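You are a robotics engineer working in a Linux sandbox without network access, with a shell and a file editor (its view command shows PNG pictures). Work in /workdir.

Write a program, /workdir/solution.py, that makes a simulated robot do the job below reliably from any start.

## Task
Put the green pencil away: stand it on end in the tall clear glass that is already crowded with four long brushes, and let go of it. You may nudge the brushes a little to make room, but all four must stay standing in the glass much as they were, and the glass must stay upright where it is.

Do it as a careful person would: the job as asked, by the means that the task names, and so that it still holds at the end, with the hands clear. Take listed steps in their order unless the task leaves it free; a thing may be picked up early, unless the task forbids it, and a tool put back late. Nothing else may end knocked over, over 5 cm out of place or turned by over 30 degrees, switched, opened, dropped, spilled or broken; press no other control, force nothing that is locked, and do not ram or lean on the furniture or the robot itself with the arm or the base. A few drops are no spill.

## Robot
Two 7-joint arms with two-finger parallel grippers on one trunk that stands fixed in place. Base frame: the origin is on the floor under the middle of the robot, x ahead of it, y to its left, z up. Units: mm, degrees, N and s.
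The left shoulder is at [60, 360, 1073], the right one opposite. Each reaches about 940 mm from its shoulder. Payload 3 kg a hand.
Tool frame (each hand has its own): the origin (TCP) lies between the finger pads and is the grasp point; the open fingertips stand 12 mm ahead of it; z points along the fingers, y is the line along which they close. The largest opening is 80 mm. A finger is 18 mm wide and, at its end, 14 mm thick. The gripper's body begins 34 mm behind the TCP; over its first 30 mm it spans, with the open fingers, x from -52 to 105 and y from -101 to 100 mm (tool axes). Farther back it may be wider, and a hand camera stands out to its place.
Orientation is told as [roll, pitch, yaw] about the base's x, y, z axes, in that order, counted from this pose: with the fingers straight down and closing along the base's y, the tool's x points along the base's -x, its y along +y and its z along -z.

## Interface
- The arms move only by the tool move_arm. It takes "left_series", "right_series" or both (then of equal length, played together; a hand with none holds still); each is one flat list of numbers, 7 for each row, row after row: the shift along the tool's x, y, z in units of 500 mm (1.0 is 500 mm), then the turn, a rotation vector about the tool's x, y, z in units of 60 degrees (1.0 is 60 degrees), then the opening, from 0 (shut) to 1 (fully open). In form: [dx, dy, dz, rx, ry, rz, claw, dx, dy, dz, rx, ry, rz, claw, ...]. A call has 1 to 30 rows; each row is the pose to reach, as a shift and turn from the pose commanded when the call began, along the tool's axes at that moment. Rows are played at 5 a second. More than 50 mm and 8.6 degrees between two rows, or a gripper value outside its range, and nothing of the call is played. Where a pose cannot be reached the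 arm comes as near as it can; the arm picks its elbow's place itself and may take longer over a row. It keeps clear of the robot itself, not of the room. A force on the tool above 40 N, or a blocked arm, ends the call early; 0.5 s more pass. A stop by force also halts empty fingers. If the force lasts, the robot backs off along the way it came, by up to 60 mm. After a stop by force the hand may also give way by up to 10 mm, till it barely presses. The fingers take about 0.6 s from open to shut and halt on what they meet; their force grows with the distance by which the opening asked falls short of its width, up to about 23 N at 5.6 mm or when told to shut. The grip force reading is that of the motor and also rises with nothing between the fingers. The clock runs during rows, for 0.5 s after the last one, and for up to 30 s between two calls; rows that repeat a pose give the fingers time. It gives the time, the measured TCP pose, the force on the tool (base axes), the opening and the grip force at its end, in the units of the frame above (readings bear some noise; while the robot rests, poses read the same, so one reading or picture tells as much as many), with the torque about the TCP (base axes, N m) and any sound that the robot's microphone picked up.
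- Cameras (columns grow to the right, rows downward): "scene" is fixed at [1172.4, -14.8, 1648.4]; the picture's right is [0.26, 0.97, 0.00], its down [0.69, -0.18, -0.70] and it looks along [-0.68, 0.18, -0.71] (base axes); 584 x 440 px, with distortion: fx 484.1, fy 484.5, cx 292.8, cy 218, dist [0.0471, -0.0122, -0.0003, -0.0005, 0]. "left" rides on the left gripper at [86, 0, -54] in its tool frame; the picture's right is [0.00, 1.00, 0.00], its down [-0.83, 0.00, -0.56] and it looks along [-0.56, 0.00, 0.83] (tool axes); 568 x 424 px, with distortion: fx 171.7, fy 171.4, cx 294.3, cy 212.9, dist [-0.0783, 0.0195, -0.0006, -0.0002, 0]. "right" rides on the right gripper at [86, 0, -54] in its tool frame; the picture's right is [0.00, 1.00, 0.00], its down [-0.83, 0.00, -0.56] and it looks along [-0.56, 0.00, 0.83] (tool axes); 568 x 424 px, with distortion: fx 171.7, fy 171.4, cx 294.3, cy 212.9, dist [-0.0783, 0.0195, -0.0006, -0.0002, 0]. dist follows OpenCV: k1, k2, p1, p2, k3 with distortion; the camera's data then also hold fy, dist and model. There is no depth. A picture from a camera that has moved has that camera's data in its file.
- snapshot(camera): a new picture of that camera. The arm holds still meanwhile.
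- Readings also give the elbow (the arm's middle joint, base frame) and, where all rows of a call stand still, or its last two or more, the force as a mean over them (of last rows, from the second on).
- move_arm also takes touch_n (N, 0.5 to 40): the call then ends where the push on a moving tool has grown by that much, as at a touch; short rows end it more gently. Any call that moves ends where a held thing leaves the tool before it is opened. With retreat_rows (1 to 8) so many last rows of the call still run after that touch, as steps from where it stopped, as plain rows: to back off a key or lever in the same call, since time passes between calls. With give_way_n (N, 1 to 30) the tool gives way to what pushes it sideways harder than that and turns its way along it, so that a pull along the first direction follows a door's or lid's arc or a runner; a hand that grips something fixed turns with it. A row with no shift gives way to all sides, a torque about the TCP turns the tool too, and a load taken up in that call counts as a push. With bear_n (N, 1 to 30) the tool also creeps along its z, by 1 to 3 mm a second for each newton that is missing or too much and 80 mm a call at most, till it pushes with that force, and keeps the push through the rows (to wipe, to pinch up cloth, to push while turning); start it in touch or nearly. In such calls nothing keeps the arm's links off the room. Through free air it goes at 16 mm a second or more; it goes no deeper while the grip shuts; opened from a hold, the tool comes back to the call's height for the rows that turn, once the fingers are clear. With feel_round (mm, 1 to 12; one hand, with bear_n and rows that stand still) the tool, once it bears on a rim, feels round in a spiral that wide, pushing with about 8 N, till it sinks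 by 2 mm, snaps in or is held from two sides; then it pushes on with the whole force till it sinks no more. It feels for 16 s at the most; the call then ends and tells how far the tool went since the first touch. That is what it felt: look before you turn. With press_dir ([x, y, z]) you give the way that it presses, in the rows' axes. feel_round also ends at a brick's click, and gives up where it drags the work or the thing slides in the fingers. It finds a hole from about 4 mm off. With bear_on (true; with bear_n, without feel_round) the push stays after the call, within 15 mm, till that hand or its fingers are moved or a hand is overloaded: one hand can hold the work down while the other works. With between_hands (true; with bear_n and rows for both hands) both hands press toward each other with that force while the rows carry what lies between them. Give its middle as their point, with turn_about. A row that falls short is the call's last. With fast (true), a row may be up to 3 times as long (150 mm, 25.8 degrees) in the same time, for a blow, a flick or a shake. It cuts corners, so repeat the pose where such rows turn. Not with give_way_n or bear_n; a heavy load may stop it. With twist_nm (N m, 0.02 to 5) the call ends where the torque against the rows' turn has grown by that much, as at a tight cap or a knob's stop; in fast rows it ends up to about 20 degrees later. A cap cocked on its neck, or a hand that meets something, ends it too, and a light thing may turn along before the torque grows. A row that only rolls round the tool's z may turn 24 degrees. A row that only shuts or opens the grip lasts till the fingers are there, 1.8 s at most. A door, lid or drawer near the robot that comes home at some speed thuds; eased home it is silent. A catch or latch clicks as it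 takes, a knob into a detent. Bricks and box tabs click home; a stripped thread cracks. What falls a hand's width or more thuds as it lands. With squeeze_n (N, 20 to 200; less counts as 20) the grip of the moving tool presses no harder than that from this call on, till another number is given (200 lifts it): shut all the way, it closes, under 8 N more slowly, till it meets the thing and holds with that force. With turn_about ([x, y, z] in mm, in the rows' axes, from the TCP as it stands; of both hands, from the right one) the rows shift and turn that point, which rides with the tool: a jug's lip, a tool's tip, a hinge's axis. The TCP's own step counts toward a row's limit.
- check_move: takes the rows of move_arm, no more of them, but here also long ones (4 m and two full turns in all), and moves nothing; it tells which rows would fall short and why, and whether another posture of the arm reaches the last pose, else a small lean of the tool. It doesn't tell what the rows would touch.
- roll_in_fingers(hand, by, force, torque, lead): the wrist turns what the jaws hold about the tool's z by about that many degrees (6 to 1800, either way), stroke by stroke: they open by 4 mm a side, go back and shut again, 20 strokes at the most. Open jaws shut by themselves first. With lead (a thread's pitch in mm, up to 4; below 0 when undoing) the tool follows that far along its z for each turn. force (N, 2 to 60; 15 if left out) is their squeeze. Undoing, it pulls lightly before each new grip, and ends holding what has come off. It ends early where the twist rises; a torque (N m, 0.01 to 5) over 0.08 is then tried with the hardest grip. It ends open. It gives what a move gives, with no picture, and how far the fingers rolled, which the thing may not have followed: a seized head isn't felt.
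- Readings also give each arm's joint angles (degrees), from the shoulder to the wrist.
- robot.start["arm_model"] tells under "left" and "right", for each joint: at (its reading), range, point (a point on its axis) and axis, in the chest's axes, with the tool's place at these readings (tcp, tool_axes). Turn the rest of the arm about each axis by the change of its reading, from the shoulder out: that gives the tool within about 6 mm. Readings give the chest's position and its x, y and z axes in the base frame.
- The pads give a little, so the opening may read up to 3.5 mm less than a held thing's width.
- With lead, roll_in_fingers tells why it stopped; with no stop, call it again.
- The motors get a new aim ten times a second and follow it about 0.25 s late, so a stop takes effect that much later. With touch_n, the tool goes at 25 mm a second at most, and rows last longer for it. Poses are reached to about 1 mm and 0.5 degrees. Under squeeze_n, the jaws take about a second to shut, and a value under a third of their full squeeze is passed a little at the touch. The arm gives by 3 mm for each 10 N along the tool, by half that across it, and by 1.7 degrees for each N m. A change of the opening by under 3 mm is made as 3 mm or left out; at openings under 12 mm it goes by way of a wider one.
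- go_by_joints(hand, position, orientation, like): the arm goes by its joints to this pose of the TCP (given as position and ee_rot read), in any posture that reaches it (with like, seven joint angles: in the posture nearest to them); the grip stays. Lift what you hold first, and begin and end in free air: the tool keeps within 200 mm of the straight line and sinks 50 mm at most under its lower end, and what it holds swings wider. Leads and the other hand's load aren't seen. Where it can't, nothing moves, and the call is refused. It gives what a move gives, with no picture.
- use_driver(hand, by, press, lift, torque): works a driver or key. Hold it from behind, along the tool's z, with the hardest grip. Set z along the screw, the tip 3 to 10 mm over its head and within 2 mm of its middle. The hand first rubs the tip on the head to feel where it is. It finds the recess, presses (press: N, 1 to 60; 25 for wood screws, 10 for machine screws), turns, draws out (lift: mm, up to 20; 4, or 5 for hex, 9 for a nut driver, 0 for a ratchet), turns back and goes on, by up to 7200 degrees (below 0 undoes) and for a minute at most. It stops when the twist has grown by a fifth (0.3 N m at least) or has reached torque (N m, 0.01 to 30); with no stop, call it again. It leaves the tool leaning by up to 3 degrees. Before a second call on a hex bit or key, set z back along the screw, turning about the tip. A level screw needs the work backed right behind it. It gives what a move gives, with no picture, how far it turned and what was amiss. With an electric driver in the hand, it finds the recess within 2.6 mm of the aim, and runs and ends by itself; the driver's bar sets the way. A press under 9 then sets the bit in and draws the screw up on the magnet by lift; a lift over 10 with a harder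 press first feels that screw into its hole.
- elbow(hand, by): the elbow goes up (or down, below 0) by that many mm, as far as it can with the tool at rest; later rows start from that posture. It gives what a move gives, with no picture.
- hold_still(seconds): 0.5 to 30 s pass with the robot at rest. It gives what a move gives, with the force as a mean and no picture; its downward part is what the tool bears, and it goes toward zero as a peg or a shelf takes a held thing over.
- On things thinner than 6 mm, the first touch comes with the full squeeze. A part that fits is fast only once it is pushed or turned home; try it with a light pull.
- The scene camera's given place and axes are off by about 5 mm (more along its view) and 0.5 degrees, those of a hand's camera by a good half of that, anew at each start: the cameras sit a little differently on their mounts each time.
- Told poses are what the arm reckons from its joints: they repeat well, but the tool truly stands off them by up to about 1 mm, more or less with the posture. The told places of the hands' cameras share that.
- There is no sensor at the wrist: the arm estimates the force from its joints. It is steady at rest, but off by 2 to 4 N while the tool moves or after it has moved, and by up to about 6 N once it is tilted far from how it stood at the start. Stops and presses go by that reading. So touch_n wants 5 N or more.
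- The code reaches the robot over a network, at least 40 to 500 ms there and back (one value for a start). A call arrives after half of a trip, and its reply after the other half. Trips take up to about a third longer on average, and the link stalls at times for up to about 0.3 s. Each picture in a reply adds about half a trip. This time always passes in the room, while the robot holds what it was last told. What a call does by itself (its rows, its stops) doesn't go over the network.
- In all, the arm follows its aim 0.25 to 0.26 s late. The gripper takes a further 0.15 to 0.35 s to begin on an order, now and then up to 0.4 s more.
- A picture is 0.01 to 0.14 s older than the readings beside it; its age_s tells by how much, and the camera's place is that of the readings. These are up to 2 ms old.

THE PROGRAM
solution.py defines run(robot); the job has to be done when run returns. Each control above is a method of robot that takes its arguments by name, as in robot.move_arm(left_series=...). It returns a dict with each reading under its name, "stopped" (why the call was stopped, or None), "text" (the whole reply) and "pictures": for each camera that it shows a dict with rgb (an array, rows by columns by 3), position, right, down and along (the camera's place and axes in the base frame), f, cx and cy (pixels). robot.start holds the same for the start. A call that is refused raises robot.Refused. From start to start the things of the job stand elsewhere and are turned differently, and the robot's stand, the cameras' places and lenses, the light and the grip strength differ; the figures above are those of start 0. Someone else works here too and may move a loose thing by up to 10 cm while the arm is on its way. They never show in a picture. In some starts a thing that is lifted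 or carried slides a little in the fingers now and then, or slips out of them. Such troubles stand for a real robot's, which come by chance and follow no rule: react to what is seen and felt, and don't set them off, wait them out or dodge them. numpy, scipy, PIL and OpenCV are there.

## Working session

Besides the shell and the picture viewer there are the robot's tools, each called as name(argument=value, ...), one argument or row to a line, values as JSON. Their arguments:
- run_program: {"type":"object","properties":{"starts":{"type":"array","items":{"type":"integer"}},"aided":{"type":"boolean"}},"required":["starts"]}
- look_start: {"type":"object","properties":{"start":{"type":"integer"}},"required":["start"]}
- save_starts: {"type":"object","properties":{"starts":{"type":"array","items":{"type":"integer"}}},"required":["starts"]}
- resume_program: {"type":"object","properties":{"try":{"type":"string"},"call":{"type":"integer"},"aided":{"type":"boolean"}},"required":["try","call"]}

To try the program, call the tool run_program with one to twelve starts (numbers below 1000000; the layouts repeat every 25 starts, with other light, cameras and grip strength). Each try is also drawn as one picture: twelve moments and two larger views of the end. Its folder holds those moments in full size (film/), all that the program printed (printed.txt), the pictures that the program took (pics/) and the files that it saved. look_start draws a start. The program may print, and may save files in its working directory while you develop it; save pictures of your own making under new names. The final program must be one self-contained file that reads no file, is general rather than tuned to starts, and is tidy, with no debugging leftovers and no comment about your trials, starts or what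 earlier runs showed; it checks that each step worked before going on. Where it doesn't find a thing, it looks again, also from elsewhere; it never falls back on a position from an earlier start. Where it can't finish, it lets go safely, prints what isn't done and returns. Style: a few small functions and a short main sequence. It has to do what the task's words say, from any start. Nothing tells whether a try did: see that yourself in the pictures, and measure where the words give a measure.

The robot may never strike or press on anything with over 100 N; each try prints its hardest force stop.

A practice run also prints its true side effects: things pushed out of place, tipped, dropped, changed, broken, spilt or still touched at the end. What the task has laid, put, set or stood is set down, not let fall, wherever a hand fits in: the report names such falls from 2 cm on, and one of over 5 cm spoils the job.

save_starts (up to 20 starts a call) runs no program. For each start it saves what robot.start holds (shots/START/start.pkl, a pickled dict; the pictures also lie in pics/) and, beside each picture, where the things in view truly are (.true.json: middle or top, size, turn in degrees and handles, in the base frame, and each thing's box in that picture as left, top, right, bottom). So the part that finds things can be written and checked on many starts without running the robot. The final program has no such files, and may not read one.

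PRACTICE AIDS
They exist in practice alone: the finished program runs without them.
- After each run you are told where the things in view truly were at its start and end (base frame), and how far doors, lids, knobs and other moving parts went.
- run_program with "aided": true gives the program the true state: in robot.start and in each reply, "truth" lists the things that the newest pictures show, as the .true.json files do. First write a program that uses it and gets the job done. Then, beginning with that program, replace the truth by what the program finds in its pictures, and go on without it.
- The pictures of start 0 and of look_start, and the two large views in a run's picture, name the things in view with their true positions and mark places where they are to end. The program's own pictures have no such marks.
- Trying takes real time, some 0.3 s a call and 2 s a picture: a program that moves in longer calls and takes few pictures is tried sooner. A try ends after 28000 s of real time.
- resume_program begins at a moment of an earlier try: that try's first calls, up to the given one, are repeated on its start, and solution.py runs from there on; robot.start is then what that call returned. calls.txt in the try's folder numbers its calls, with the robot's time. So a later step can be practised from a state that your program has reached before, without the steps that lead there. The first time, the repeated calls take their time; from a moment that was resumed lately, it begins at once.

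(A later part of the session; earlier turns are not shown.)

```bash
cd /workdir; grep -n -i -E "stopp|left the tool|force|PLAN|DIRECT|RELAY|DRAG" runs/038_start350/trace.txt | cut -c1-260 | tail -80
```

```text
1:rest left [ 500.6  420.  1169.8] [  0 -21  -7 126  -2  75 -41] dt 1.9  t: 1.9 | left_position: [500.6, 420.0, 1169.8] | left_ee_rot: [-0.1, -0.2, -34.9] | left_contact_force: [-0.8, 0.7, 1.6] | left_wrist_torque: [-0.17, -0.28, -
2:rest right [ 499.2 -420.4 1169.4] [  0 -21  -7 126  -3  75 -40] dt 2.6  t: 4.5 | left_position: [499.5, 420.1, 1170.1] | left_ee_rot: [-0.2, -0.2, -35.0] | left_contact_force: [0.2, 0.4, -0.7] | left_wrist_torque: [-0.05, -0.07, -
7:rest left [ 499.9  419.9 1169.6] [  0 -21  -6 126  -3  75 -40] dt 5.0  t: 24.2 | left_position: [499.9, 419.9, 1169.6] | left_ee_rot: [0.2, 0.2, -34.9] | left_contact_force: [0.3, 1.4, 0.1] | left_wrist_torque: [-0.13, -0.08, -0.
12:rest right [ 500.1 -420.6 1170.4] [  0 -21  -6 126  -3  75 -40] dt 5.5  t: 43.0 | left_position: [499.9, 419.7, 1169.8] | left_ee_rot: [0.2, 0.1, -35.1] | left_contact_force: [-0.6, 0.8, 0.2] | left_wrist_torque: [-0.01, 0.01, 0.0
14:choose_plan DIRECT left slant 10 at [645. -69.] n5 to [640. 494.] way -108 checks 1 [0.6s]
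17:lower left [644.9 -68.8 813.9] err [0.3 0.1 8.5] [ 26  49  11  86   1  42 -69] F [0.6, -0.2, 1.2] open 27.7 t 62.8  stopped in row 9 (left hand): the force on the tool changed by as much as was asked; the commanded pose now lies on the row's line, as far al
20:stand_in_glass left [ 708.3   -5.5 1192.4] err [ -6.7  -5.5 -27.6] [23 18  1 90 53 48 84] F [-0.4, 0.3, -1.5] open 0.0 t 73.8  inhand [-149.7  136.1  262.3] sag 34.9 stopped in row 5 (left hand): the held thing left the tool; the commanded pose is now the m
22:rest left [ 499.6  419.6 1169.9] [  1 -21  -7 126  -3  75 -40] dt 4.0  t: 79.0 | left_position: [499.6, 419.6, 1169.9] | left_ee_rot: [0.0, 0.0, -35.1] | left_contact_force: [-1.7, -0.2, -0.3] | left_wrist_torque: [0.09, -0.2, -0
27:rest left [ 499.8  420.1 1169.5] [  0 -21  -6 126  -2  75 -41] dt 5.0  t: 98.8 | left_position: [499.8, 420.1, 1169.5] | left_ee_rot: [0.0, 0.0, -34.9] | left_contact_force: [-0.2, 1.5, 0.1] | left_wrist_torque: [-0.11, 0.01, -0.
32:rest right [ 499.5 -419.8 1169.7] [  0 -21  -7 126  -2  75 -41] dt 5.4  t: 117.6 | left_position: [499.8, 420.0, 1169.7] | left_ee_rot: [-0.1, 0.0, -35.0] | left_contact_force: [0.5, 1.5, -0.5] | left_wrist_torque: [-0.18, 0.01, -
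34:choose_plan DIRECT left slant 0 at [ 609. -135.] n5 to [636. 491.] way -108 checks 1 [0.6s]
37:lower left [ 610.  -135.   812.2] err [0.8 0.  8.2] [ 30  54  16  76 -17  52  96] F [-0.5, 1.2, 1.5] open 28.5 t 137.4  stopped in row 9 (left hand): the force on the tool changed by as much as was asked; the commanded pose now lies on the row's line, as fa
43:rest right [ 500.1 -420.5 1170.1] [  1 -21  -8 126  -3  75 -40] dt 2.6  inhand [-355.3  254.1    4.2] sag -4.7 t: 149.8 | left_position: [714.9, -0.8, 1220.7] | left_ee_rot: [-0.2, 55.0, 105.9] | left_contact_force: [0.5, -0.2, -0.6] | left_wrist_torque: [0
46:lower left [ 609.4 -134.6  812.7] err [0.2 0.4 8.7] [ 31  54  16  76 -16  52  95] F [0.0, 1.1, 0.8] open 6.6 t 156.2  inhand [1.2 0.3 0.9] sag 0.9 stopped in row 8 (left hand): the force on the tool changed by as much as was asked; the commanded pose now li
49:rest left [ 499.8  420.5 1169.7] [  0 -21  -7 126  -2  75 -41] dt 4.1  t: 165.0 | left_position: [499.8, 420.5, 1169.7] | left_ee_rot: [0.0, 0.0, -35.1] | left_contact_force: [-2.0, -0.3, 0.6] | left_wrist_torque: [0.07, -0.33, -
54:rest left [ 500.6  420.  1169.8] [  0 -21  -6 126  -2  75 -40] dt 5.0  t: 184.8 | left_position: [500.6, 420.0, 1169.8] | left_ee_rot: [0.0, 0.1, -34.7] | left_contact_force: [-0.2, 0.5, 0.4] | left_wrist_torque: [0.01, -0.06, -0
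59:rest right [ 500.2 -420.  1170.4] [  0 -21  -7 126  -2  75 -41] dt 5.4  t: 203.7 | left_position: [500.5, 420.0, 1169.9] | left_ee_rot: [0.0, 0.1, -34.8] | left_contact_force: [-0.3, 0.3, 0.1] | left_wrist_torque: [-0.1, -0.02, -0
61:choose_plan DIRECT left slant 20 at [ 609. -135.] n5 to [630. 491.] way -89 checks 2 [0.7s]
64:lower left [ 608.5 -135.7  814.6] err [-0.8 -0.2  8.2] [ 33  56  19  74 -43  60 114] F [-0.4, 1.5, 2.3] open 28.1 t 223.9  stopped in row 8 (left hand): the force on the tool changed by as much as was asked; the commanded pose now lies on the row's line, as
67:stand_in_glass left [ 712.8    0.2 1220.6] err [-2.2  0.2  0.6] [-12  20  41  91  41  42 105] F [0.6, -1.0, 0.0] open 0.0 t 231.4  inhand [-216.8  -31.6  248.1] sag 17.0 stopped in row 13 (left hand): the held thing left the tool; the commanded pose is now 
68:rest left [ 500.1  420.  1169.8] [  0 -21  -6 126  -2  75 -41] dt 4.4  t: 235.8 | left_position: [500.1, 420.0, 1169.8] | left_ee_rot: [-0.1, -0.1, -34.8] | left_contact_force: [1.4, -0.8, 0.4] | left_wrist_torque: [0.24, -0.15, 
73:rest left [ 500.2  420.  1170. ] [ -1 -21  -6 126  -2  75 -41] dt 5.0  t: 255.5 | left_position: [500.2, 420.0, 1170.0] | left_ee_rot: [-0.1, 0.1, -35.0] | left_contact_force: [0.4, 0.4, 0.0] | left_wrist_torque: [0.02, 0.08, -0.
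78:rest right [ 499.7 -420.5 1169.6] [  0 -21  -7 126  -2  75 -41] dt 5.3  t: 274.1 | left_position: [500.1, 419.8, 1170.0] | left_ee_rot: [-0.1, 0.2, -35.1] | left_contact_force: [-2.3, 0.2, 1.0] | left_wrist_torque: [-0.01, -0.27, 
82:choose_plan RELAY right slant -20 at [803. -97.] n3 to [693. 125.] way 105 checks 3 [1.8s]
85:lower right [803.5 -97.2 814.8] err [0.2 0.2 8.4] [ 20  63   5  60 -30  57 -87] F [1.7, 1.2, 1.0] open 28.1 t 296.0  stopped in row 9 (right hand): the force on the tool changed by as much as was asked; the commanded pose now lies on the row's line, as far 
89:lower right [694.  124.9 815.1] err [ 0.7 -0.2  8.7] [35 64 -2 58 25 54 95] F [1.2, 1.4, 0.4] open 5.5 t 308.7  inhand [-4.9  0.  -0.9] sag -1.8 stopped in row 9 (right hand): the force on the tool changed by as much as was asked; the commanded pose now lie
92:rest right [ 499.7 -419.8 1170.7] [  0 -21  -7 126  -3  75 -40] dt 4.3  t: 317.8 | left_position: [499.9, 420.0, 1170.1] | left_ee_rot: [-0.1, 0.2, -35.1] | left_contact_force: [-0.9, -0.8, -0.3] | left_wrist_torque: [0.08, -0.27,
101:rest left [ 500.1  420.3 1169.7] [  0 -21  -7 126  -2  75 -41] dt 6.2  t: 352.7 | left_position: [500.1, 420.3, 1169.7] | left_ee_rot: [-0.1, 0.0, -35.1] | left_contact_force: [-0.5, -0.6, -0.1] | left_wrist_torque: [0.11, -0.21,
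103:choose_plan DIRECT left slant 20 at [685. 164.] n5 to [630. 491.] way -89 checks 1 [0.7s]
106:lower left [685.1 164.3 814.6] err [ 0.3 -0.2  8.2] [ 11  37   5 108  32  28 -88] F [-1.0, 0.7, 0.8] open 28.5 t 371.7  stopped in row 8 (left hand): the force on the tool changed by as much as was asked; the commanded pose now lies on the row's line, as f
109:stand_in_glass left [693.  117.5 978.7] err [ -22.   117.5 -241.3] [ 17  22   1 107  40  41 -35] F [1.1, -0.7, -1.1] open 0.0 t 377.8  inhand [ 64.7  48.4 145.3] sag 62.0 stopped in row 8 (left hand): the held thing left the tool; the commanded pose is now
111:rest left [ 500.8  419.7 1170.4] [  0 -21  -7 126  -2  75 -41] dt 2.6  t: 382.2 | left_position: [500.8, 419.7, 1170.4] | left_ee_rot: [-0.1, 0.0, -35.1] | left_contact_force: [1.2, -0.7, -0.1] | left_wrist_torque: [0.15, 0.06, -
120:rest left [ 500.1  420.2 1169.9] [  2 -21  -8 126  -3  75 -40] dt 6.0  t: 417.4 | left_position: [500.1, 420.2, 1169.9] | left_ee_rot: [-0.1, 0.1, -35.0] | left_contact_force: [1.3, -0.7, 1.7] | left_wrist_torque: [0.12, 0.03, -0
122:choose_plan DIRECT left slant 20 at [684. 119.] n5 to [633. 494.] way -90 checks 1 [0.9s]
125:lower left [684.4 120.4 814.8] err [0.3 1.  8.4] [ 14  38   8 113  13  12 -34] F [-1.6, 0.1, 1.5] open 28.1 t 436.6  stopped in row 8 (left hand): the force on the tool changed by as much as was asked; the commanded pose now lies on the row's line, as far 
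132:rest right [ 500.  -420.1 1169.9] [  1 -21  -8 126  -3  75 -40] dt 2.0  inhand [-351.8  222.6   -7.8] sag -24.5 t: 451.8 | left_position: [713.3, -1.4, 1220.1] | left_ee_rot: [-0.4, 55.3, 105.5] | left_contact_force: [0.2, -0.2, 0.6] | left_wrist_torque: [
137:lower left [683.7 119.5 815. ] err [-0.4  0.1  8.6] [ 15  37   7 113  13  12 -34] F [0.1, 0.3, 1.0] open 6.6 t 477.0  inhand [-2.7 -0.2  1.4] sag -0.0 stopped in row 9 (left hand): the force on the tool changed by as much as was asked; the commanded pose n
140:rest left [ 499.8  420.3 1169.9] [  0 -21  -7 126  -2  74 -41] dt 1.8  t: 483.5 | left_position: [499.8, 420.3, 1169.9] | left_ee_rot: [0.1, -0.5, -35.1] | left_contact_force: [-1.0, 0.1, -0.2] | left_wrist_torque: [0.06, -0.19, 
149:rest left [ 499.8  420.3 1170.5] [  1 -21  -8 126  -3  75 -40] dt 6.1  t: 518.2 | left_position: [499.8, 420.3, 1170.5] | left_ee_rot: [0.2, -0.1, -35.1] | left_contact_force: [0.9, 0.3, -0.6] | left_wrist_torque: [0.08, -0.01, -
151:choose_plan DIRECT left slant 20 at [687. 118.] n5 to [614. 490.] way -53 checks 2 [0.9s]
154:lower left [686.9 118.1 814.5] err [-0.5  0.   8.1] [ 14  38   8 112  12  12 -34] F [0.3, -0.9, 1.2] open 27.7 t 538.7  stopped in row 8 (left hand): the force on the tool changed by as much as was asked; the commanded pose now lies on the row's line, as f
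160:rest right [ 500.1 -420.4 1169.8] [  2 -21  -8 126  -3  75 -40] dt 2.7  inhand [-356.2  230.4  -13.7] sag -25.4 t: 552.7 | left_position: [714.5, 1.3, 1220.2] | left_ee_rot: [0.0, 55.0, 105.9] | left_contact_force: [0.3, 0.1, -0.1] | left_wrist_torque: [0.
161:stand_in_glass left [ 653.4  290.6 1219.1] err [  39.4 -199.    86.1] [  0  -7  -6 120  76  59  71] F [0.7, -1.7, -0.3] open 0.0 t 555.9  inhand [-314.2  137.7  152.9] sag -1.9 stopped in row 11 (left hand): the held thing left the tool; the commanded pose
162:rest left [ 500.  420. 1170.] [  0 -21  -7 126  -3  75 -40] dt 3.6  t: 559.5 | left_position: [500.0, 420.0, 1170.0] | left_ee_rot: [0.1, -0.2, -34.9] | left_contact_force: [-0.1, -1.2, 0.0] | left_wrist_torque: [0.26, -0.24, 
173:rest left [ 500.1  419.9 1170. ] [  0 -21  -6 126  -2  75 -41] dt 5.2  t: 606.9 | left_position: [500.1, 419.9, 1170.0] | left_ee_rot: [0.2, 0.0, -35.0] | left_contact_force: [-0.3, 0.0, 0.7] | left_wrist_torque: [0.13, -0.09, -0
177:rest right [ 499.7 -420.1 1169.4] [  0 -21  -7 126  -2  75 -41] dt 5.0  t: 625.6 | left_position: [500.0, 419.9, 1170.2] | left_ee_rot: [0.2, 0.0, -35.1] | left_contact_force: [0.4, 1.0, -0.3] | left_wrist_torque: [-0.06, -0.07, -
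184:rest left [ 499.9  419.6 1170.6] [  0 -21  -7 126  -2  75 -41] dt 5.5  t: 659.7 | left_position: [499.9, 419.6, 1170.6] | left_ee_rot: [-0.1, -0.2, -35.2] | left_contact_force: [0.3, 0.5, 0.5] | left_wrist_torque: [0.05, 0.06, -0
189:rest right [ 499.6 -420.6 1169.8] [  0 -21  -7 126  -2  75 -41] dt 5.7  t: 679.8 | left_position: [500.2, 420.1, 1170.1] | left_ee_rot: [-0.1, -0.1, -35.1] | left_contact_force: [0.3, 0.9, -1.0] | left_wrist_torque: [-0.06, -0.09,
```

```bash
cd /workdir; sed -n 120,165p runs/038_start350/trace.txt | cut -c1-330; grep -n -i "stopped" runs/038_start350/trace.txt | grep -v "changed by as much" | cut -c1-100,200-420; grep -n -i -E "40 N|force" runs/038_start350/calls.txt | head; head -5 runs/038_start350/calls.txt
```

```text
rest left [ 500.1  420.2 1169.9] [  2 -21  -8 126  -3  75 -40] dt 6.0  t: 417.4 | left_position: [500.1, 420.2, 1169.9] | left_ee_rot: [-0.1, 0.1, -35.0] | left_contact_force: [1.3, -0.7, 1.7] | left_wrist_torque: [0.12, 0.03, -0
  check 13 every row is in reach
choose_plan DIRECT left slant 20 at [684. 119.] n5 to [633. 494.] way -90 checks 1 [0.9s]
reach_down left [ 665.5  134.4 1131. ] err [-0.5 -0.7  1. ] [ 14   6   5 108  10  48 -27] F [-1.2, 0.0, -0.8] open 28.1 t 421.3  
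reach_down left [685.4 120.6 831.7] err [ 1.3  1.2 -0.7] [ 14  35   7 113  13  13 -34] F [-0.5, 0.6, 1.0] open 28.1 t 434.2  
lower left [684.4 120.4 814.8] err [0.3 1.  8.4] [ 14  38   8 113  13  12 -34] F [-1.6, 0.1, 1.5] open 28.1 t 436.6  stopped in row 8 (left hand): the force on the tool changed by as much as was asked; the commanded pose now lies on the row's line, as far along as the tool got
grip 0 6.6 F [-1.5, 0.0, 1.3] [684.4 120.3 814.8]
carry_out left [683.9 119.3 884. ] err [-0.2 -0.1 -0.4] [ 15  29   6 114  12  19 -31] F [1.0, 1.0, -1.1] open 6.6 t 440.6  inhand [ 2.2 -0.8  5.9] sag 4.8 
stand_in_glass left [ 713.3   -1.5 1219.5] err [-1.7 -1.5 -0.5] [18 17  6 89 55 49 99] F [1.1, 1.7, -1.1] open 6.6 t 445.7  inhand [2.5 0.2 5.8] sag 4.9 
check_hang right [ 527.6 -207.  1209.9] err [-0.7 -0.5  0.4] [ 25 -30 -11 141  42  38 -68] F [3.2, -2.4, -1.5] open 80.0 t 448.1  inhand [-73.6 -32.  214.1] sag 32.8 
see_sag 5.441319764055061 inhand [ 1.9 -0.4  5.7] sag 4.6 [0.1s]
rise right [ 527.7 -206.4 1219.6] err [ 0.1  0.6 -0.4] [ 24 -30 -11 140  41  39 -67] F [-0.3, -0.8, -0.3] open 80.0 t 449.8  inhand [-66.5 -32.8 219.9] sag 34.6 
rest right [ 500.  -420.1 1169.9] [  1 -21  -8 126  -3  75 -40] dt 2.0  inhand [-351.8  222.6   -7.8] sag -24.5 t: 451.8 | left_position: [713.3, -1.4, 1220.1] | left_ee_rot: [-0.4, 55.3, 105.5] | left_contact_force: [0.2, -0.2, 0.6] | left_wrist_torque: [0.04, -0.1, -0
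stand_in_glass left [ 631.7  494.5 1138.6] err [-1.6  0.7  2.8] [-20  23 -14  90  60 110  53] F [0.4, -0.7, 0.0] open 6.6 t 457.0  inhand [ 1.7 -0.3  6.9] sag 5.3 
stand_in_glass left [632.8 493.8 985.1] err [-0.5 -0.   0.3] [-18  33 -16  95  60 102  39] F [0.8, -0.5, 1.5] open 6.6 t 463.9  inhand [ 0.9 -0.1  6.5] sag 4.7 
  check 9 every row is in reach
lay_down left [683.1 120.1 832.3] err [-1.   0.7 -0.1] [ 15  35   7 113  13  14 -33] F [0.3, 0.4, 0.5] open 6.6 t 474.5  inhand [-0.5 -0.1  8.2] sag 5.2 
lower left [683.7 119.5 815. ] err [-0.4  0.1  8.6] [ 15  37   7 113  13  12 -34] F [0.1, 0.3, 1.0] open 6.6 t 477.0  inhand [-2.7 -0.2  1.4] sag -0.0 stopped in row 9 (left hand): the force on the tool changed by as much as was asked; the commanded pose now lies on the row's line, as far along as the tool got
grip 24 24.6 F [0.2, -0.1, 0.7] [683.7 119.4 815. ]
rise left [ 664.9  136.6 1129.2] err [-0.7  1.8 -0.8] [ 13   5   6 109   9  48 -27] F [-0.5, -0.2, 0.2] open 24.6 t 481.7  
rest left [ 499.8  420.3 1169.9] [  0 -21  -7 126  -2  74 -41] dt 1.8  t: 483.5 | left_position: [499.8, 420.3, 1169.9] | left_ee_rot: [0.1, -0.5, -35.1] | left_contact_force: [-1.0, 0.1, -0.2] | left_wrist_torque: [0.06, -0.19, 
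views_around left [ 641.5  468.7 1130. ] err [-0.3  0.2  0. ] [ -8   6  -2 102   0  72  90] F [-1.7, -1.6, 1.3] open 80.0 t 488.6  
views_around left [ 641.8  467.9 1128.9] err [-0.  -0.6 -1.1] [-12   6   2 103   0  72 -30] F [-0.7, 0.5, -0.6] open 80.0 t 493.4  
views_around left [ 642.2  469.3 1130.6] err [0.4 0.8 0.6] [ -16    6    6  103    0   72 -150] F [-0.6, -0.6, -0.1] open 80.0 t 498.2  
find_glass [641.7 468.7] n4 err [0.7 0.7] [0.2s]
views_around left [ 719.    85.4 1128.1] err [ 0.1 -0.2 -1.9] [   9   33   20   65  -11   84 -145] F [0.6, 0.6, -2.2] open 80.0 t 502.5  
views_around left [ 719.3   85.6 1129.3] err [ 0.4 -0.  -0.7] [ 20  31   4  66  -2  83 -29] F [-0.9, -1.3, -0.2] open 80.0 t 507.3  
views_around left [ 718.3   85.5 1130.7] err [-0.6 -0.1  0.7] [ 30  31 -11  66   6  83  87] F [0.5, -0.6, 0.8] open 80.0 t 512.1  
find_pencil [741.7  70.8] -41 err 0.8 1.7 -0.1 [2.2s]
rest left [ 499.8  420.3 1170.5] [  1 -21  -8 126  -3  75 -40] dt 6.1  t: 518.2 | left_position: [499.8, 420.3, 1170.5] | left_ee_rot: [0.2, -0.1, -35.1] | left_contact_force: [0.9, 0.3, -0.6] | left_wrist_torque: [0.08, -0.01, -
  check 13 every row is in reach
choose_plan DIRECT left slant 20 at [687. 118.] n5 to [614. 490.] way -53 checks 2 [0.9s]
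reach_down left [ 669.7  135.2 1129.5] err [ 0.3  1.4 -0.5] [ 14   6   5 108  10  48 -27] F [1.2, -1.7, -0.1] open 27.7 t 522.7  
reach_down left [687.8 116.9 833.1] err [ 0.4 -1.2  0.7] [ 14  36   7 112  12  14 -33] F [-0.8, 1.4, -0.2] open 27.7 t 536.3  
lower left [686.9 118.1 814.5] err [-0.5  0.   8.1] [ 14  38   8 112  12  12 -34] F [0.3, -0.9, 1.2] open 27.7 t 538.7  stopped in row 8 (left hand): the force on the tool changed by as much as was asked; the commanded pose now lies on the row's line, as far along as the tool got
grip 0 6.6 F [0.4, -0.7, 1.4] [686.9 118.  814.5]
carry_out left [687.2 117.7 884.7] err [-0.2 -0.4  0.3] [ 15  29   7 114  12  19 -31] F [-0.3, -0.8, -0.3] open 6.6 t 542.5  inhand [ 0.2 -1.   0.2] sag 0.2 
stand_in_glass left [ 714.3    0.8 1220.5] err [-0.7  0.8  0.5] [17 17  6 89 56 49 99] F [1.1, -0.6, 0.2] open 6.6 t 547.6  inhand [ 0.3 -0.5  0.8] sag 0.7 
check_hang right [ 529.1 -204.8 1210.6] err [-0.2 -0.6  0.1] [ 25 -30 -11 140  42  38 -68] F [1.4, -0.6, -2.1] open 80.0 t 550.0  inhand [-78.5 -26.1 214.5] sag 32.0 
see_sag 1.284479805431283 inhand [ 0.6 -0.4  0.1] sag 0.3 [0.1s]
rest right [ 500.1 -420.4 1169.8] [  2 -21  -8 126  -3  75 -40] dt 2.7  inhand [-356.2  230.4  -13.7] sag -25.4 t: 552.7 | left_position: [714.5, 1.3, 1220.2] | left_ee_rot: [0.0, 55.0, 105.9] | left_contact_force: [0.3, 0.1, -0.1] | left_wrist_torque: [0.16, -0.2, -0.3
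stand_in_glass left [ 653.4  290.6 1219.1] err [  39.4 -199.    86.1] [  0  -7  -6 120  76  59  71] F [0.7, -1.7, -0.3] open 0.0 t 555.9  inhand [-314.2  137.7  152.9] sag -1.9 stopped in row 11 (left hand): the held thing left the tool; the commanded pose is now the measured one
rest left [ 500.  420. 1170.] [  0 -21  -7 126  -3  75 -40] dt 3.6  t: 559.5 | left_position: [500.0, 420.0, 1170.0] | left_ee_rot: [0.1, -0.2, -34.9] | left_contact_force: [-0.1, -1.2, 0.0] | left_wrist_torque: [0.26, -0.24, 
views_around left [ 641.8  468.5 1129.8] err [-0.   0.  -0.2] [ -8   6  -3 102   0  72  90] F [-0.1, 0.8, -0.2] open 79.2 t 564.7  
views_around left [ 641.4  468.2 1130.1] err [-0.4 -0.3  0.1] [-12   5   1 103   0  71 -30] F [-0.7, 0.5, 0.5] open 79.2 t 569.5  
views_around left [ 642.3  467.9 1129.6] err [ 0.5 -0.6 -0.4] [ -16    6    5  102    0   72 -150] F [-1.1, 1.0, 0.7] open 79.2 t 574.2  
20:stand_in_glass left [ 708.3   -5.5 1192.4] err [ -6.7  -5.5 -27.6] [23 18  1 90 53 48 84] F [-0.4the held thing left the tool; the commanded pose is now the measured one
67:stand_in_glass left [ 712.8    0.2 1220.6] err [-2.2  0.2  0.6] [-12  20  41  91  41  42 105] F [nd): the held thing left the tool; the commanded pose is now the measured one
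109:stand_in_glass left [693.  117.5 978.7] err [ -22.   117.5 -241.3] [ 17  22   1 107  40  41 -35]and): the held thing left the tool; the commanded pose is now the measured one
161:stand_in_glass left [ 653.4  290.6 1219.1] err [  39.4 -199.    86.1] [  0  -7  -6 120  76  59  (left hand): the held thing left the tool; the commanded pose is now the measured one
1 1.9 s go_by_joints
2 4.5 s go_by_joints
3 4.8 s snapshot
4 9.7 s move_arm
5 10.0 s snapshot
```

View /workdir/runs/038_start350/film.png

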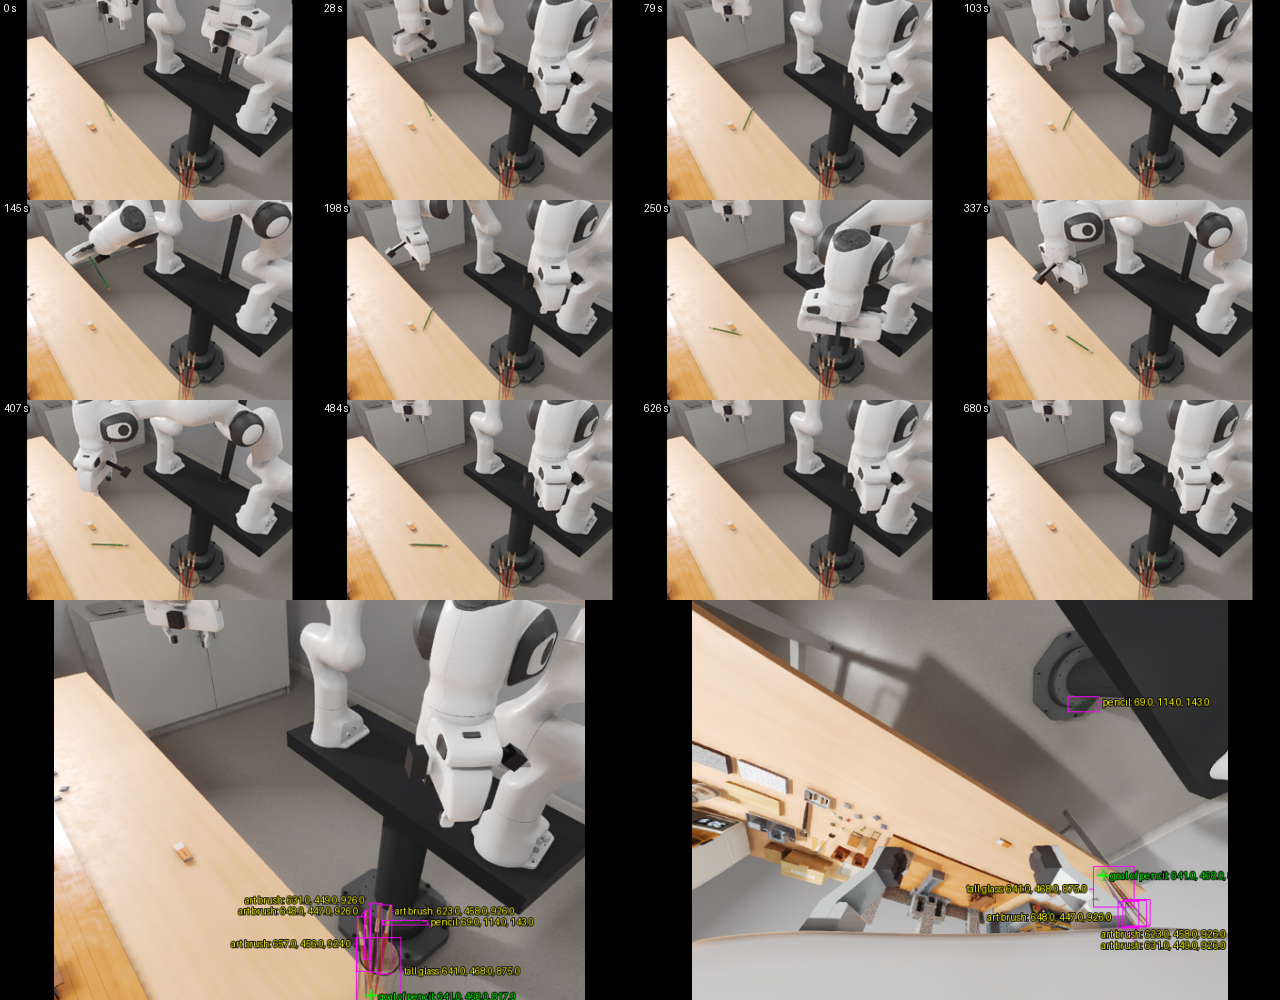

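```bash
cd /workdir; ls runs/038_start350/pics | head -3; grep -v -E "move_arm$|snapshot$|check_move$|go_by_joints$" runs/038_start350/calls.txt | head -20; echo ---; grep -h "left the tool" runs/0[12][0-9]_*/trace.txt runs/03*/trace.txt 2>/dev/null | awk '{print $1}' | sort | uniq -c; echo; grep -l "" runs/*/trace.txt | wc -l; grep -l "left the tool" runs/*/trace.txt | wc -l; grep -H "left the tool" runs/*/trace.txt | cut -c1-110
```

```text
000_left.json
000_left.png
000_right.json
---
     21 carry_out
     17 lay_down
      4 lower
     11 pick_up
      1 rise
     37 stand_in_glass

129
48
runs/006_start11/trace.txt:pick_up left [703.2 -29.7 868. ] err [ -0.2  -0.1 -16.4] [ 15  54  30  73 -50  64 1
runs/006_start7/trace.txt:stand_in_glass left [ 742.3   93.7 1018.9] err [-156.4 -145.5 -201.1] [ 17  32   4  
runs/006_start7/trace.txt:stand_in_glass left [ 741.4   95.3 1026.8] err [-157.1 -143.9 -193.2] [ 18  31   2  
runs/006_start7/trace.txt:stand_in_glass left [ 722.6  121.  1106.9] err [-175.9 -118.2 -113.1] [ 17  23   1  
runs/006_start7/trace.txt:pick_up left [721.4 122.3 863.3] err [ -0.5   0.6 -20.1] [ 18  38   1  97  10  38 -5
runs/007_start6/trace.txt:stand_in_glass left [ 699.    41.3 1172.3] err [ -65.  -130.2  -47.7] [-125  -37  12
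runs/008_start6/trace.txt:lay_down right [725.5 -49.7 841.8] err [ 0.5  0.3 -0.2] [ 13  50  16  79 -15  53 -57
runs/008_start6/trace.txt:pick_up left [725.2  21.8 862.6] err [  0.2   1.  -19.4] [ 20  50  10  75  -9  56 -6
runs/008_start6/trace.txt:stand_in_glass left [ 707.    32.3 1026.9] err [ -56.7 -137.4 -193.1] [ 19  35  11  
runs/008_start6/trace.txt:pick_up left [727.4  19.8 869.7] err [  0.2  -0.2 -12.3] [ 20  50  10  73  -8  58 -6
runs/009_start25/trace.txt:pick_up left [643.5 -69.2 870.6] err [  0.2   0.6 -12.8] [ 25  43  12  88   1  46 -
runs/009_start26/trace.txt:lay_down left [ 764.6    0.9 1088.7] err [ -25.4 -425.1  244.2] [ 17  37  11  69   
runs/009_start26/trace.txt:stand_in_glass left [ 752.7  450.9 1162.4] err [ 26.1 271.9 -57.6] [  -5   28   -4 
runs/009_start26/trace.txt:pick_up left [806.2 570.5 858.8] err [  0.   -0.2 -23.2] [ -11   57   -7   61    7 
runs/009_start27/trace.txt:pick_up left [756.6  19.1 867.1] err [ -0.5  -0.2 -17.3] [ 17  49   9  79  13  41 -
runs/009_start27/trace.txt:stand_in_glass left [ 740.4   29.1 1150.8] err [ -26.3 -178.6  -69.2] [ 16  32  10 
runs/009_start27/trace.txt:stand_in_glass left [ 734.7   31.6 1170.3] err [ -32.2 -176.1  -49.7] [ 15  30  10 
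runs/009_start29/trace.txt:pick_up left [728.7 -30.2 868.5] err [ -0.3  -0.1 -13.5] [ 24  56  10  62  -9  63 -
runs/009_start29/trace.txt:pick_up left [728.9 -29.  881. ] err [-1.1  0.4 -1. ] [ 24  56  10  61 -10  64 -44]
runs/009_start29/trace.txt:stand_in_glass left [ 722.   -76.1 1080.1] err [ -68.5 -191.6 -139.9] [ 23  37  13 
runs/009_start29/trace.txt:lay_down right [ 772.4 -148.1  841.8] err [-2.6  1.9 -0.2] [13 51  5 76 -5 54 66] F
runs/009_start29/trace.txt:lay_down left [728.  -81.1 962.8] err [-3.5  0.9 78.4] [ 17  46  24  76 -33  45  36
runs/009_start29/trace.txt:pick_up left [830.8 318.2 880.6] err [-0.2 -0.6 -1.4] [  4  54  -1  63   1  63 -72]
runs/009_start35/trace.txt:pick_up left [756.7  19.1 884.4] err [0.3 0.4 0. ] [ 17  48   9  79  14  42 -62] F 
runs/009_start35/trace.txt:pick_up left [752.   32.  867.4] err [ -0.4   0.2 -17. ] [ 16  47   9  82  14  40 -
runs/009_start35/trace.txt:pick_up left [751.4  34.  883.5] err [-0.1 -0.3 -0.9] [ 16  46   9  83  14  41 -64]
runs/009_start35/trace.txt:pick_up left [747.3  41.8 883.8] err [-0.7  0.1 -0.6] [ 16  44   9  85  15  40 -64]
runs/012_start25/trace.txt:stand_in_glass left [643.2 -70.  866.7] err [ -0.   -0.1 -16.7] [ 25  44  12  87   
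runs/012_start28/trace.txt:stand_in_glass left [ 716.3 -108.6  864.5] err [ -0.3  -0.1 -18.9] [ 28  58  12  62
runs/012_start28/trace.txt:lower right [ 714.3 -107.9  831.7] err [-0.4  0.5 -0.2] [ 18  43   7  92 -28  45  9
runs/012_start28/trace.txt:stand_in_glass left [ 698.6  -97.4 1028.4] err [  29.1 -251.1 -191.6] [ 25  39  14 
runs/012_start36/trace.txt:stand_in_glass right [ 701.6  -52.6 1179.4] err [ 107.  -270.9  -40.6] [ 19  17  10
runs/012_start36/trace.txt:lay_down left [701.3 -68.8 883.7] err [-3.7 -0.9  0.3] [ 27  56  14  60 -24  67 106
runs/013_start28/trace.txt:pick_up left [ 717.3 -107.6  872.1] err [  0.5   1.  -12.3] [ 26  53  12  75  -2  3
runs/013_start28/trace.txt:stand_in_glass right [ 728.3  -92.4 1191.2] err [  8.3 -92.4 -28.8] [ 16  13  10  9
runs/014_start26/trace.txt:stand_in_glass right [ 799.5 -156.3 1206.7] err [  79.5 -156.3  -13.3] [ 76  41 -76
runs/014_start28/trace.txt:stand_in_glass right [ 767.1 -165.5  933.6] err [  47.1 -165.5 -286.4] [ 17  33   1
runs/014_start28/trace.txt:stand_in_glass right [ 719.3    0.7 1220.3] err [-0.7  0.7  0.3] [  53   16  -22   
runs/014_start31/trace.txt:stand_in_glass left [ 745.6  102.6 1219.5] err [-16.8 -66.3  83.2] [ -1  14  15 103
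runs/014_start31/trace.txt:stand_in_glass left [677.6 233.2 892.1] err [ -42.4  233.2 -327.9] [  8  25   2 114
runs/014_start35/trace.txt:stand_in_glass left [ 799.5  -81.3 1069.4] err [  79.5  -81.3 -150.6] [16 44 18 72 
runs/015_start26/trace.txt:stand_in_glass left [ 799.9   -0.6 1219.8] err [-0.1 -0.6 -0.2] [  12   29   19   7
runs/015_start27/trace.txt:stand_in_glass left [ 775.3   11.9 1020.9] err [ -24.7   11.9 -199.1] [ 18  35   9 
runs/015_start27/trace.txt:stand_in_glass left [ 787.6   74.3 1220.5] err [  20.7 -133.4   84.4] [  28   21   
runs/015_start28/trace.txt:stand_in_glass left [728.6 -92.5 930.8] err [ -71.4  -92.5 -289.2] [25 50 11 68  0 
runs/015_start28/trace.txt:stand_in_glass left [ 799.4    2.1 1220.1] err [-0.6  2.1  0.1] [ 12  34  11  65  4
runs/015_start28/trace.txt:pick_up right [849.4 -86.5 843.1] err [ 0.1 -0.6 -1.4] [ 21  69   2  45 -25  56  70
runs/015_start28/trace.txt:stand_in_glass left [ 795.7    1.3 1196.7] err [ -4.3   1.3 -23.3] [20 34  0 66 49 
runs/015_start31/trace.txt:stand_in_glass left [ 762.9   11.7 1181.4] err [-37.1  11.7 -38.6] [19 32  5 65 23 
runs/015_start36/trace.txt:pick_up right [ 727.1 -116.7  870.3] err [ -0.3   0.6 -11.7] [ 14  42   7  87  -6  
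runs/016_start52/trace.txt:stand_in_glass left [785.4  17.5 973.4] err [ -29.6   17.5 -246.6] [ 19  46  10  68
runs/016_start52/trace.txt:stand_in_glass left [781.4  17.9 936.2] err [ -33.6   17.9 -283.8] [ 20  52  10  62
runs/016_start52/trace.txt:pick_up left [782.9  18.  882.8] err [-0.5 -0.  -0.6] [ 19  61   9  52   2  65 -76]
runs/016_start52/trace.txt:pick_up left [783.7  34.8 881.8] err [ 0.1  0.7 -1.6] [ 18  59   9  56   2  63 -78]
runs/016_start60/trace.txt:pick_up right [806.  -12.  843.6] err [-0.3  0.5 -0.9] [ 19  58   8  69   0  32 -20
runs/017_start57/trace.txt:lay_down left [745.5  90.6 922.4] err [-71.7  66.5  77.5] [  7  35  16 101  56  23 
runs/017_start57/trace.txt:pick_up left [748.8  -2.7 882.4] err [-0.2  0.4 -1. ] [ 24  54   8  64 -19  61  84]
runs/018_start51/trace.txt:lay_down left [770.9  17.  939.6] err [   4.  -316.1   95.1] [ 17  44   9  79  12  
runs/018_start56/trace.txt:lay_down left [674.8 168.  844. ] err [ -50.2 -344.    -0.5] [ 12  32   7 113 -45  
runs/018_start56/trace.txt:lay_down left [690.2 297.3 843. ] err [ -34.8 -214.7   -0.6] [-16  33  21 113 -22  
runs/019_start81/trace.txt:lay_down right [754.  -54.1 844.8] err [29.  -4.1 12.3] [  1  52  26  84  -5  36 -5
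runs/019_start81/trace.txt:lower right [725.5 -49.9 830. ] err [ 0.5  0.1 24. ] [ 16  51  12  79 -12  52 -58] 
runs/019_start83/trace.txt:lay_down left [749.1  50.3 831.1] err [-0.9  0.3 -0.5] [31 54 -7 72 -8 54 92] F [-1
runs/019_start83/trace.txt:pick_up left [785.6 114.5 860.3] err [ -0.1   0.3 -23.1] [  13   57    6   62    5 
runs/019_start83/trace.txt:stand_in_glass left [ 717.2    0.6 1215.8] err [ 2.2  0.6 -4.2] [  27   13    2   9
runs/020_start25/trace.txt:pick_up left [698.4 272.  874.3] err [-0.2  0.3 -9.1] [  5  30   1 106  14  43 -94]
runs/020_start25/trace.txt:pick_up left [696.8 278.8 863.2] err [ -0.4   0.8 -20.2] [  5  31   0 107  15  42 -
runs/020_start29/trace.txt:lower right [ 749.9 -100.5  829.7] err [-0.1 -0.5 22.1] [  3  52  20  79  -6  50 -8
runs/020_start29/trace.txt:pick_up right [ 764.8 -158.9  841.9] err [-0.2 -0.1 -0.1] [ 13  49   4  79  -3  52 
runs/020_start36/trace.txt:stand_in_glass left [ 683.   -44.4 1087.1] err [ -32.   -44.4 -132.9] [  2  25  33 
runs/025_start86/trace.txt:lay_down right [ 704.7 -141.8 1007.2] err [  70.8 -384.4  174.7] [ 11  19   7 109  
runs/025_start86/trace.txt:rise right [ 703.3 -144.5  848.7] err [  15.7   18.9 -281.3] [ 12  34   7 111  25  
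runs/025_start86/trace.txt:lay_down right [ 681.4 -167.4  998.5] err [  47.5 -410.   166. ] [ 12  15   4 116  
runs/025_start89/trace.txt:carry_out left [705.5 428.8 862.7] err [ -0.7   0.1 -19.3] [ -2  33  -5 105   4  43
runs/025_start89/trace.txt:carry_out left [706.4 428.9 881.8] err [-0.7  0.3 -0.2] [ -1  31  -6 104   4  45  6
runs/026_start100/trace.txt:stand_in_glass left [ 715.1    0.  1219. ] err [ 0.1  0.  -1. ] [22 17  1 88 56 50
runs/026_start100/trace.txt:lay_down left [739.1  93.6 842. ] err [ -43.9 -213.6   12. ] [ 13  49  11  80 -11 
runs/026_start100/trace.txt:lay_down left [701.1 119.6 842.1] err [ -32.7 -213.2   12.1] [ 12  41  10  95  -9 
runs/026_start100/trace.txt:carry_out left [705.1 231.3 881.9] err [-0.5  0.1 -0.1] [  9  32   3 102  -2  46  
runs/026_start102/trace.txt:carry_out left [774.1  21.4 868.8] err [  0.   -0.3 -13.2] [ 21  62   8  51  -8  6
runs/027_start100/trace.txt:lay_down left [760.   77.3 841.6] err [ -61.7 -169.4   11.6] [ 14  54  12  70 -12 
runs/027_start100/trace.txt:lay_down left [734.3 124.4 842.3] err [   0.5 -208.4   12.3] [ 11  45  10  86  -9 
runs/027_start100/trace.txt:carry_out left [706.1 229.6 882. ] err [-1.2 -0.2  0. ] [  9  32   3 102  -2  46  
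runs/028_start109/trace.txt:carry_out right [ 707.9 -230.5  882.1] err [-0.6 -0.4  0.1] [  9  32   3 102  -2  
runs/028_start109/trace.txt:carry_out right [ 705.8 -219.9  882. ] err [ 0.1 -0.   0. ] [ 10  32   3 101  -3  
runs/028_start111/trace.txt:carry_out right [ 726.4 -115.7  884.2] err [-1.   0.9  0.8] [ 14  37   6  96   2  
runs/028_start111/trace.txt:carry_out left [ 647.2 -106.2  882.9] err [-0.   0.4 -0.5] [ 29  50  17  72 -26  6
runs/031_start66/trace.txt:stand_in_glass left [ 775.6   51.8 1000.5] err [ -39.4   51.8 -219.5] [ 13  41  13 
runs/032_start29/trace.txt:carry_out right [ 779.6 -181.6  882.3] err [-0.1 -0.2 -1.1] [ 15  47   2  76 -13  5
runs/032_start29/trace.txt:carry_out right [ 777.  -175.2  863.4] err [ -0.1   0.2 -20. ] [ 15  48   2  76 -14
runs/034_start304/trace.txt:lower right [ 750.3 -149.7  821.6] err [ 0.3  0.3 16. ] [ -1  51  20  83  -4  49 -
runs/034_start304/trace.txt:lay_down right [ 810.4 -134.8  843.7] err [-14.6 -34.8  11.3] [ 16  61   7  58 -28
runs/037_start325/trace.txt:carry_out left [643.5 -69.4 875.5] err [-0.7 -0.1 -8.9] [ 23  42  13  91  16  42 -
runs/037_start325/trace.txt:stand_in_glass left [ 685.   -30.6 1063.6] err [ -30.   -30.6 -156.4] [25 24  3 94
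runs/037_start325/trace.txt:stand_in_glass left [ 700.3  -17.5 1099.7] err [  -9.7  -17.5 -120.3] [ 8 22 23 98
runs/037_start325/trace.txt:stand_in_glass left [ 688.5   17.5 1112.1] err [ -26.5   17.5 -107.9] [  5  16  23
runs/037_start329/trace.txt:carry_out right [735.3 -68.9 873.9] err [-0.   0.5 -9.5] [18 42  6 90 -9 39 15] F 
runs/037_start329/trace.txt:stand_in_glass right [740.5 -48.4 991.5] err [ -24.5  -48.4 -228.5] [14 32 10 92 1
runs/037_start329/trace.txt:stand_in_glass right [758.4 -57.  979.3] err [  -6.6  -57.  -240.7] [15 36  9 86  
runs/038_start350/trace.txt:stand_in_glass left [ 708.3   -5.5 1192.4] err [ -6.7  -5.5 -27.6] [23 18  1 90 53
runs/038_start350/trace.txt:stand_in_glass left [ 712.8    0.2 1220.6] err [-2.2  0.2  0.6] [-12  20  41  91  
runs/038_start350/trace.txt:stand_in_glass left [693.  117.5 978.7] err [ -22.   117.5 -241.3] [ 17  22   1 10
runs/038_start350/trace.txt:stand_in_glass left [ 653.4  290.6 1219.1] err [  39.4 -199.    86.1] [  0  -7  -6
runs/038_start354/trace.txt:lay_down left [ 741.5 -130.6 1083.9] err [ 35.    0.4 251.5] [27 43  7 63 33 49 44
runs/038_start354/trace.txt:stand_in_glass left [ 744.   -83.8 1014. ] err [ -21.   -83.8 -206. ] [20 40 16 80
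runs/038_start359/trace.txt:carry_out right [ 705.2 -230.8  881.7] err [-0.6  0.1 -0.3] [  8  32   4 102  -3  
runs/038_start359/trace.txt:lay_down right [ 697.3 -205.   829.5] err [ 0.9  2.1 -0.5] [ 10  37   4 103  -3  4
runs/038_start359/trace.txt:carry_out right [ 695.4 -204.6  877.9] err [ 0.4  0.4 -5.5] [  9  32   7 103 -20  
runs/038_start359/trace.txt:carry_out right [ 691.3 -196.7  883.4] err [-1.   0.6  0. ] [ 10  31   7 104 -19  
runs/038_start359/trace.txt:stand_in_glass right [ 750.7 -147.1 1073.8] err [  -9.3 -147.1 -146.2] [-3 23 20 9
runs/038_start359/trace.txt:carry_out right [ 736.2 -340.2  883.7] err [-0.9 -0.3 -0.7] [  4  32   0 104 -29  
runs/038_start369/trace.txt:carry_out right [ 725.6 -377.4  882.6] err [-1.   0.1  0.6] [  1  33  -3 100   2  
runs/038_start369/trace.txt:carry_out right [ 726.1 -375.5  882.6] err [-0.5  0.7  0.6] [  2  33  -4 100   3  
runs/038_start369/trace.txt:carry_out right [ 731.2 -364.8  881.4] err [ 0.  -0.  -0.6] [ 2 34 -3 98  2 48 89]
runs/038_start369/trace.txt:stand_in_glass right [ 732.7 -361.5  910.1] err [ -27.3 -361.5 -309.9] [  0  30   
runs/038_start369/trace.txt:stand_in_glass right [ 732.7 -362.1  909.3] err [ -32.3 -362.1 -310.7] [  0  30   
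runs/038_start369/trace.txt:carry_out right [ 725.9 -469.5  880.7] err [ 0.1  0.7 -1.3] [  -3   35   -8   98  
runs/038_start369/trace.txt:lay_down right [ 734.  -478.7  948.4] err [  7.7  -0.5 116. ] [  -4   28  -10  100
```

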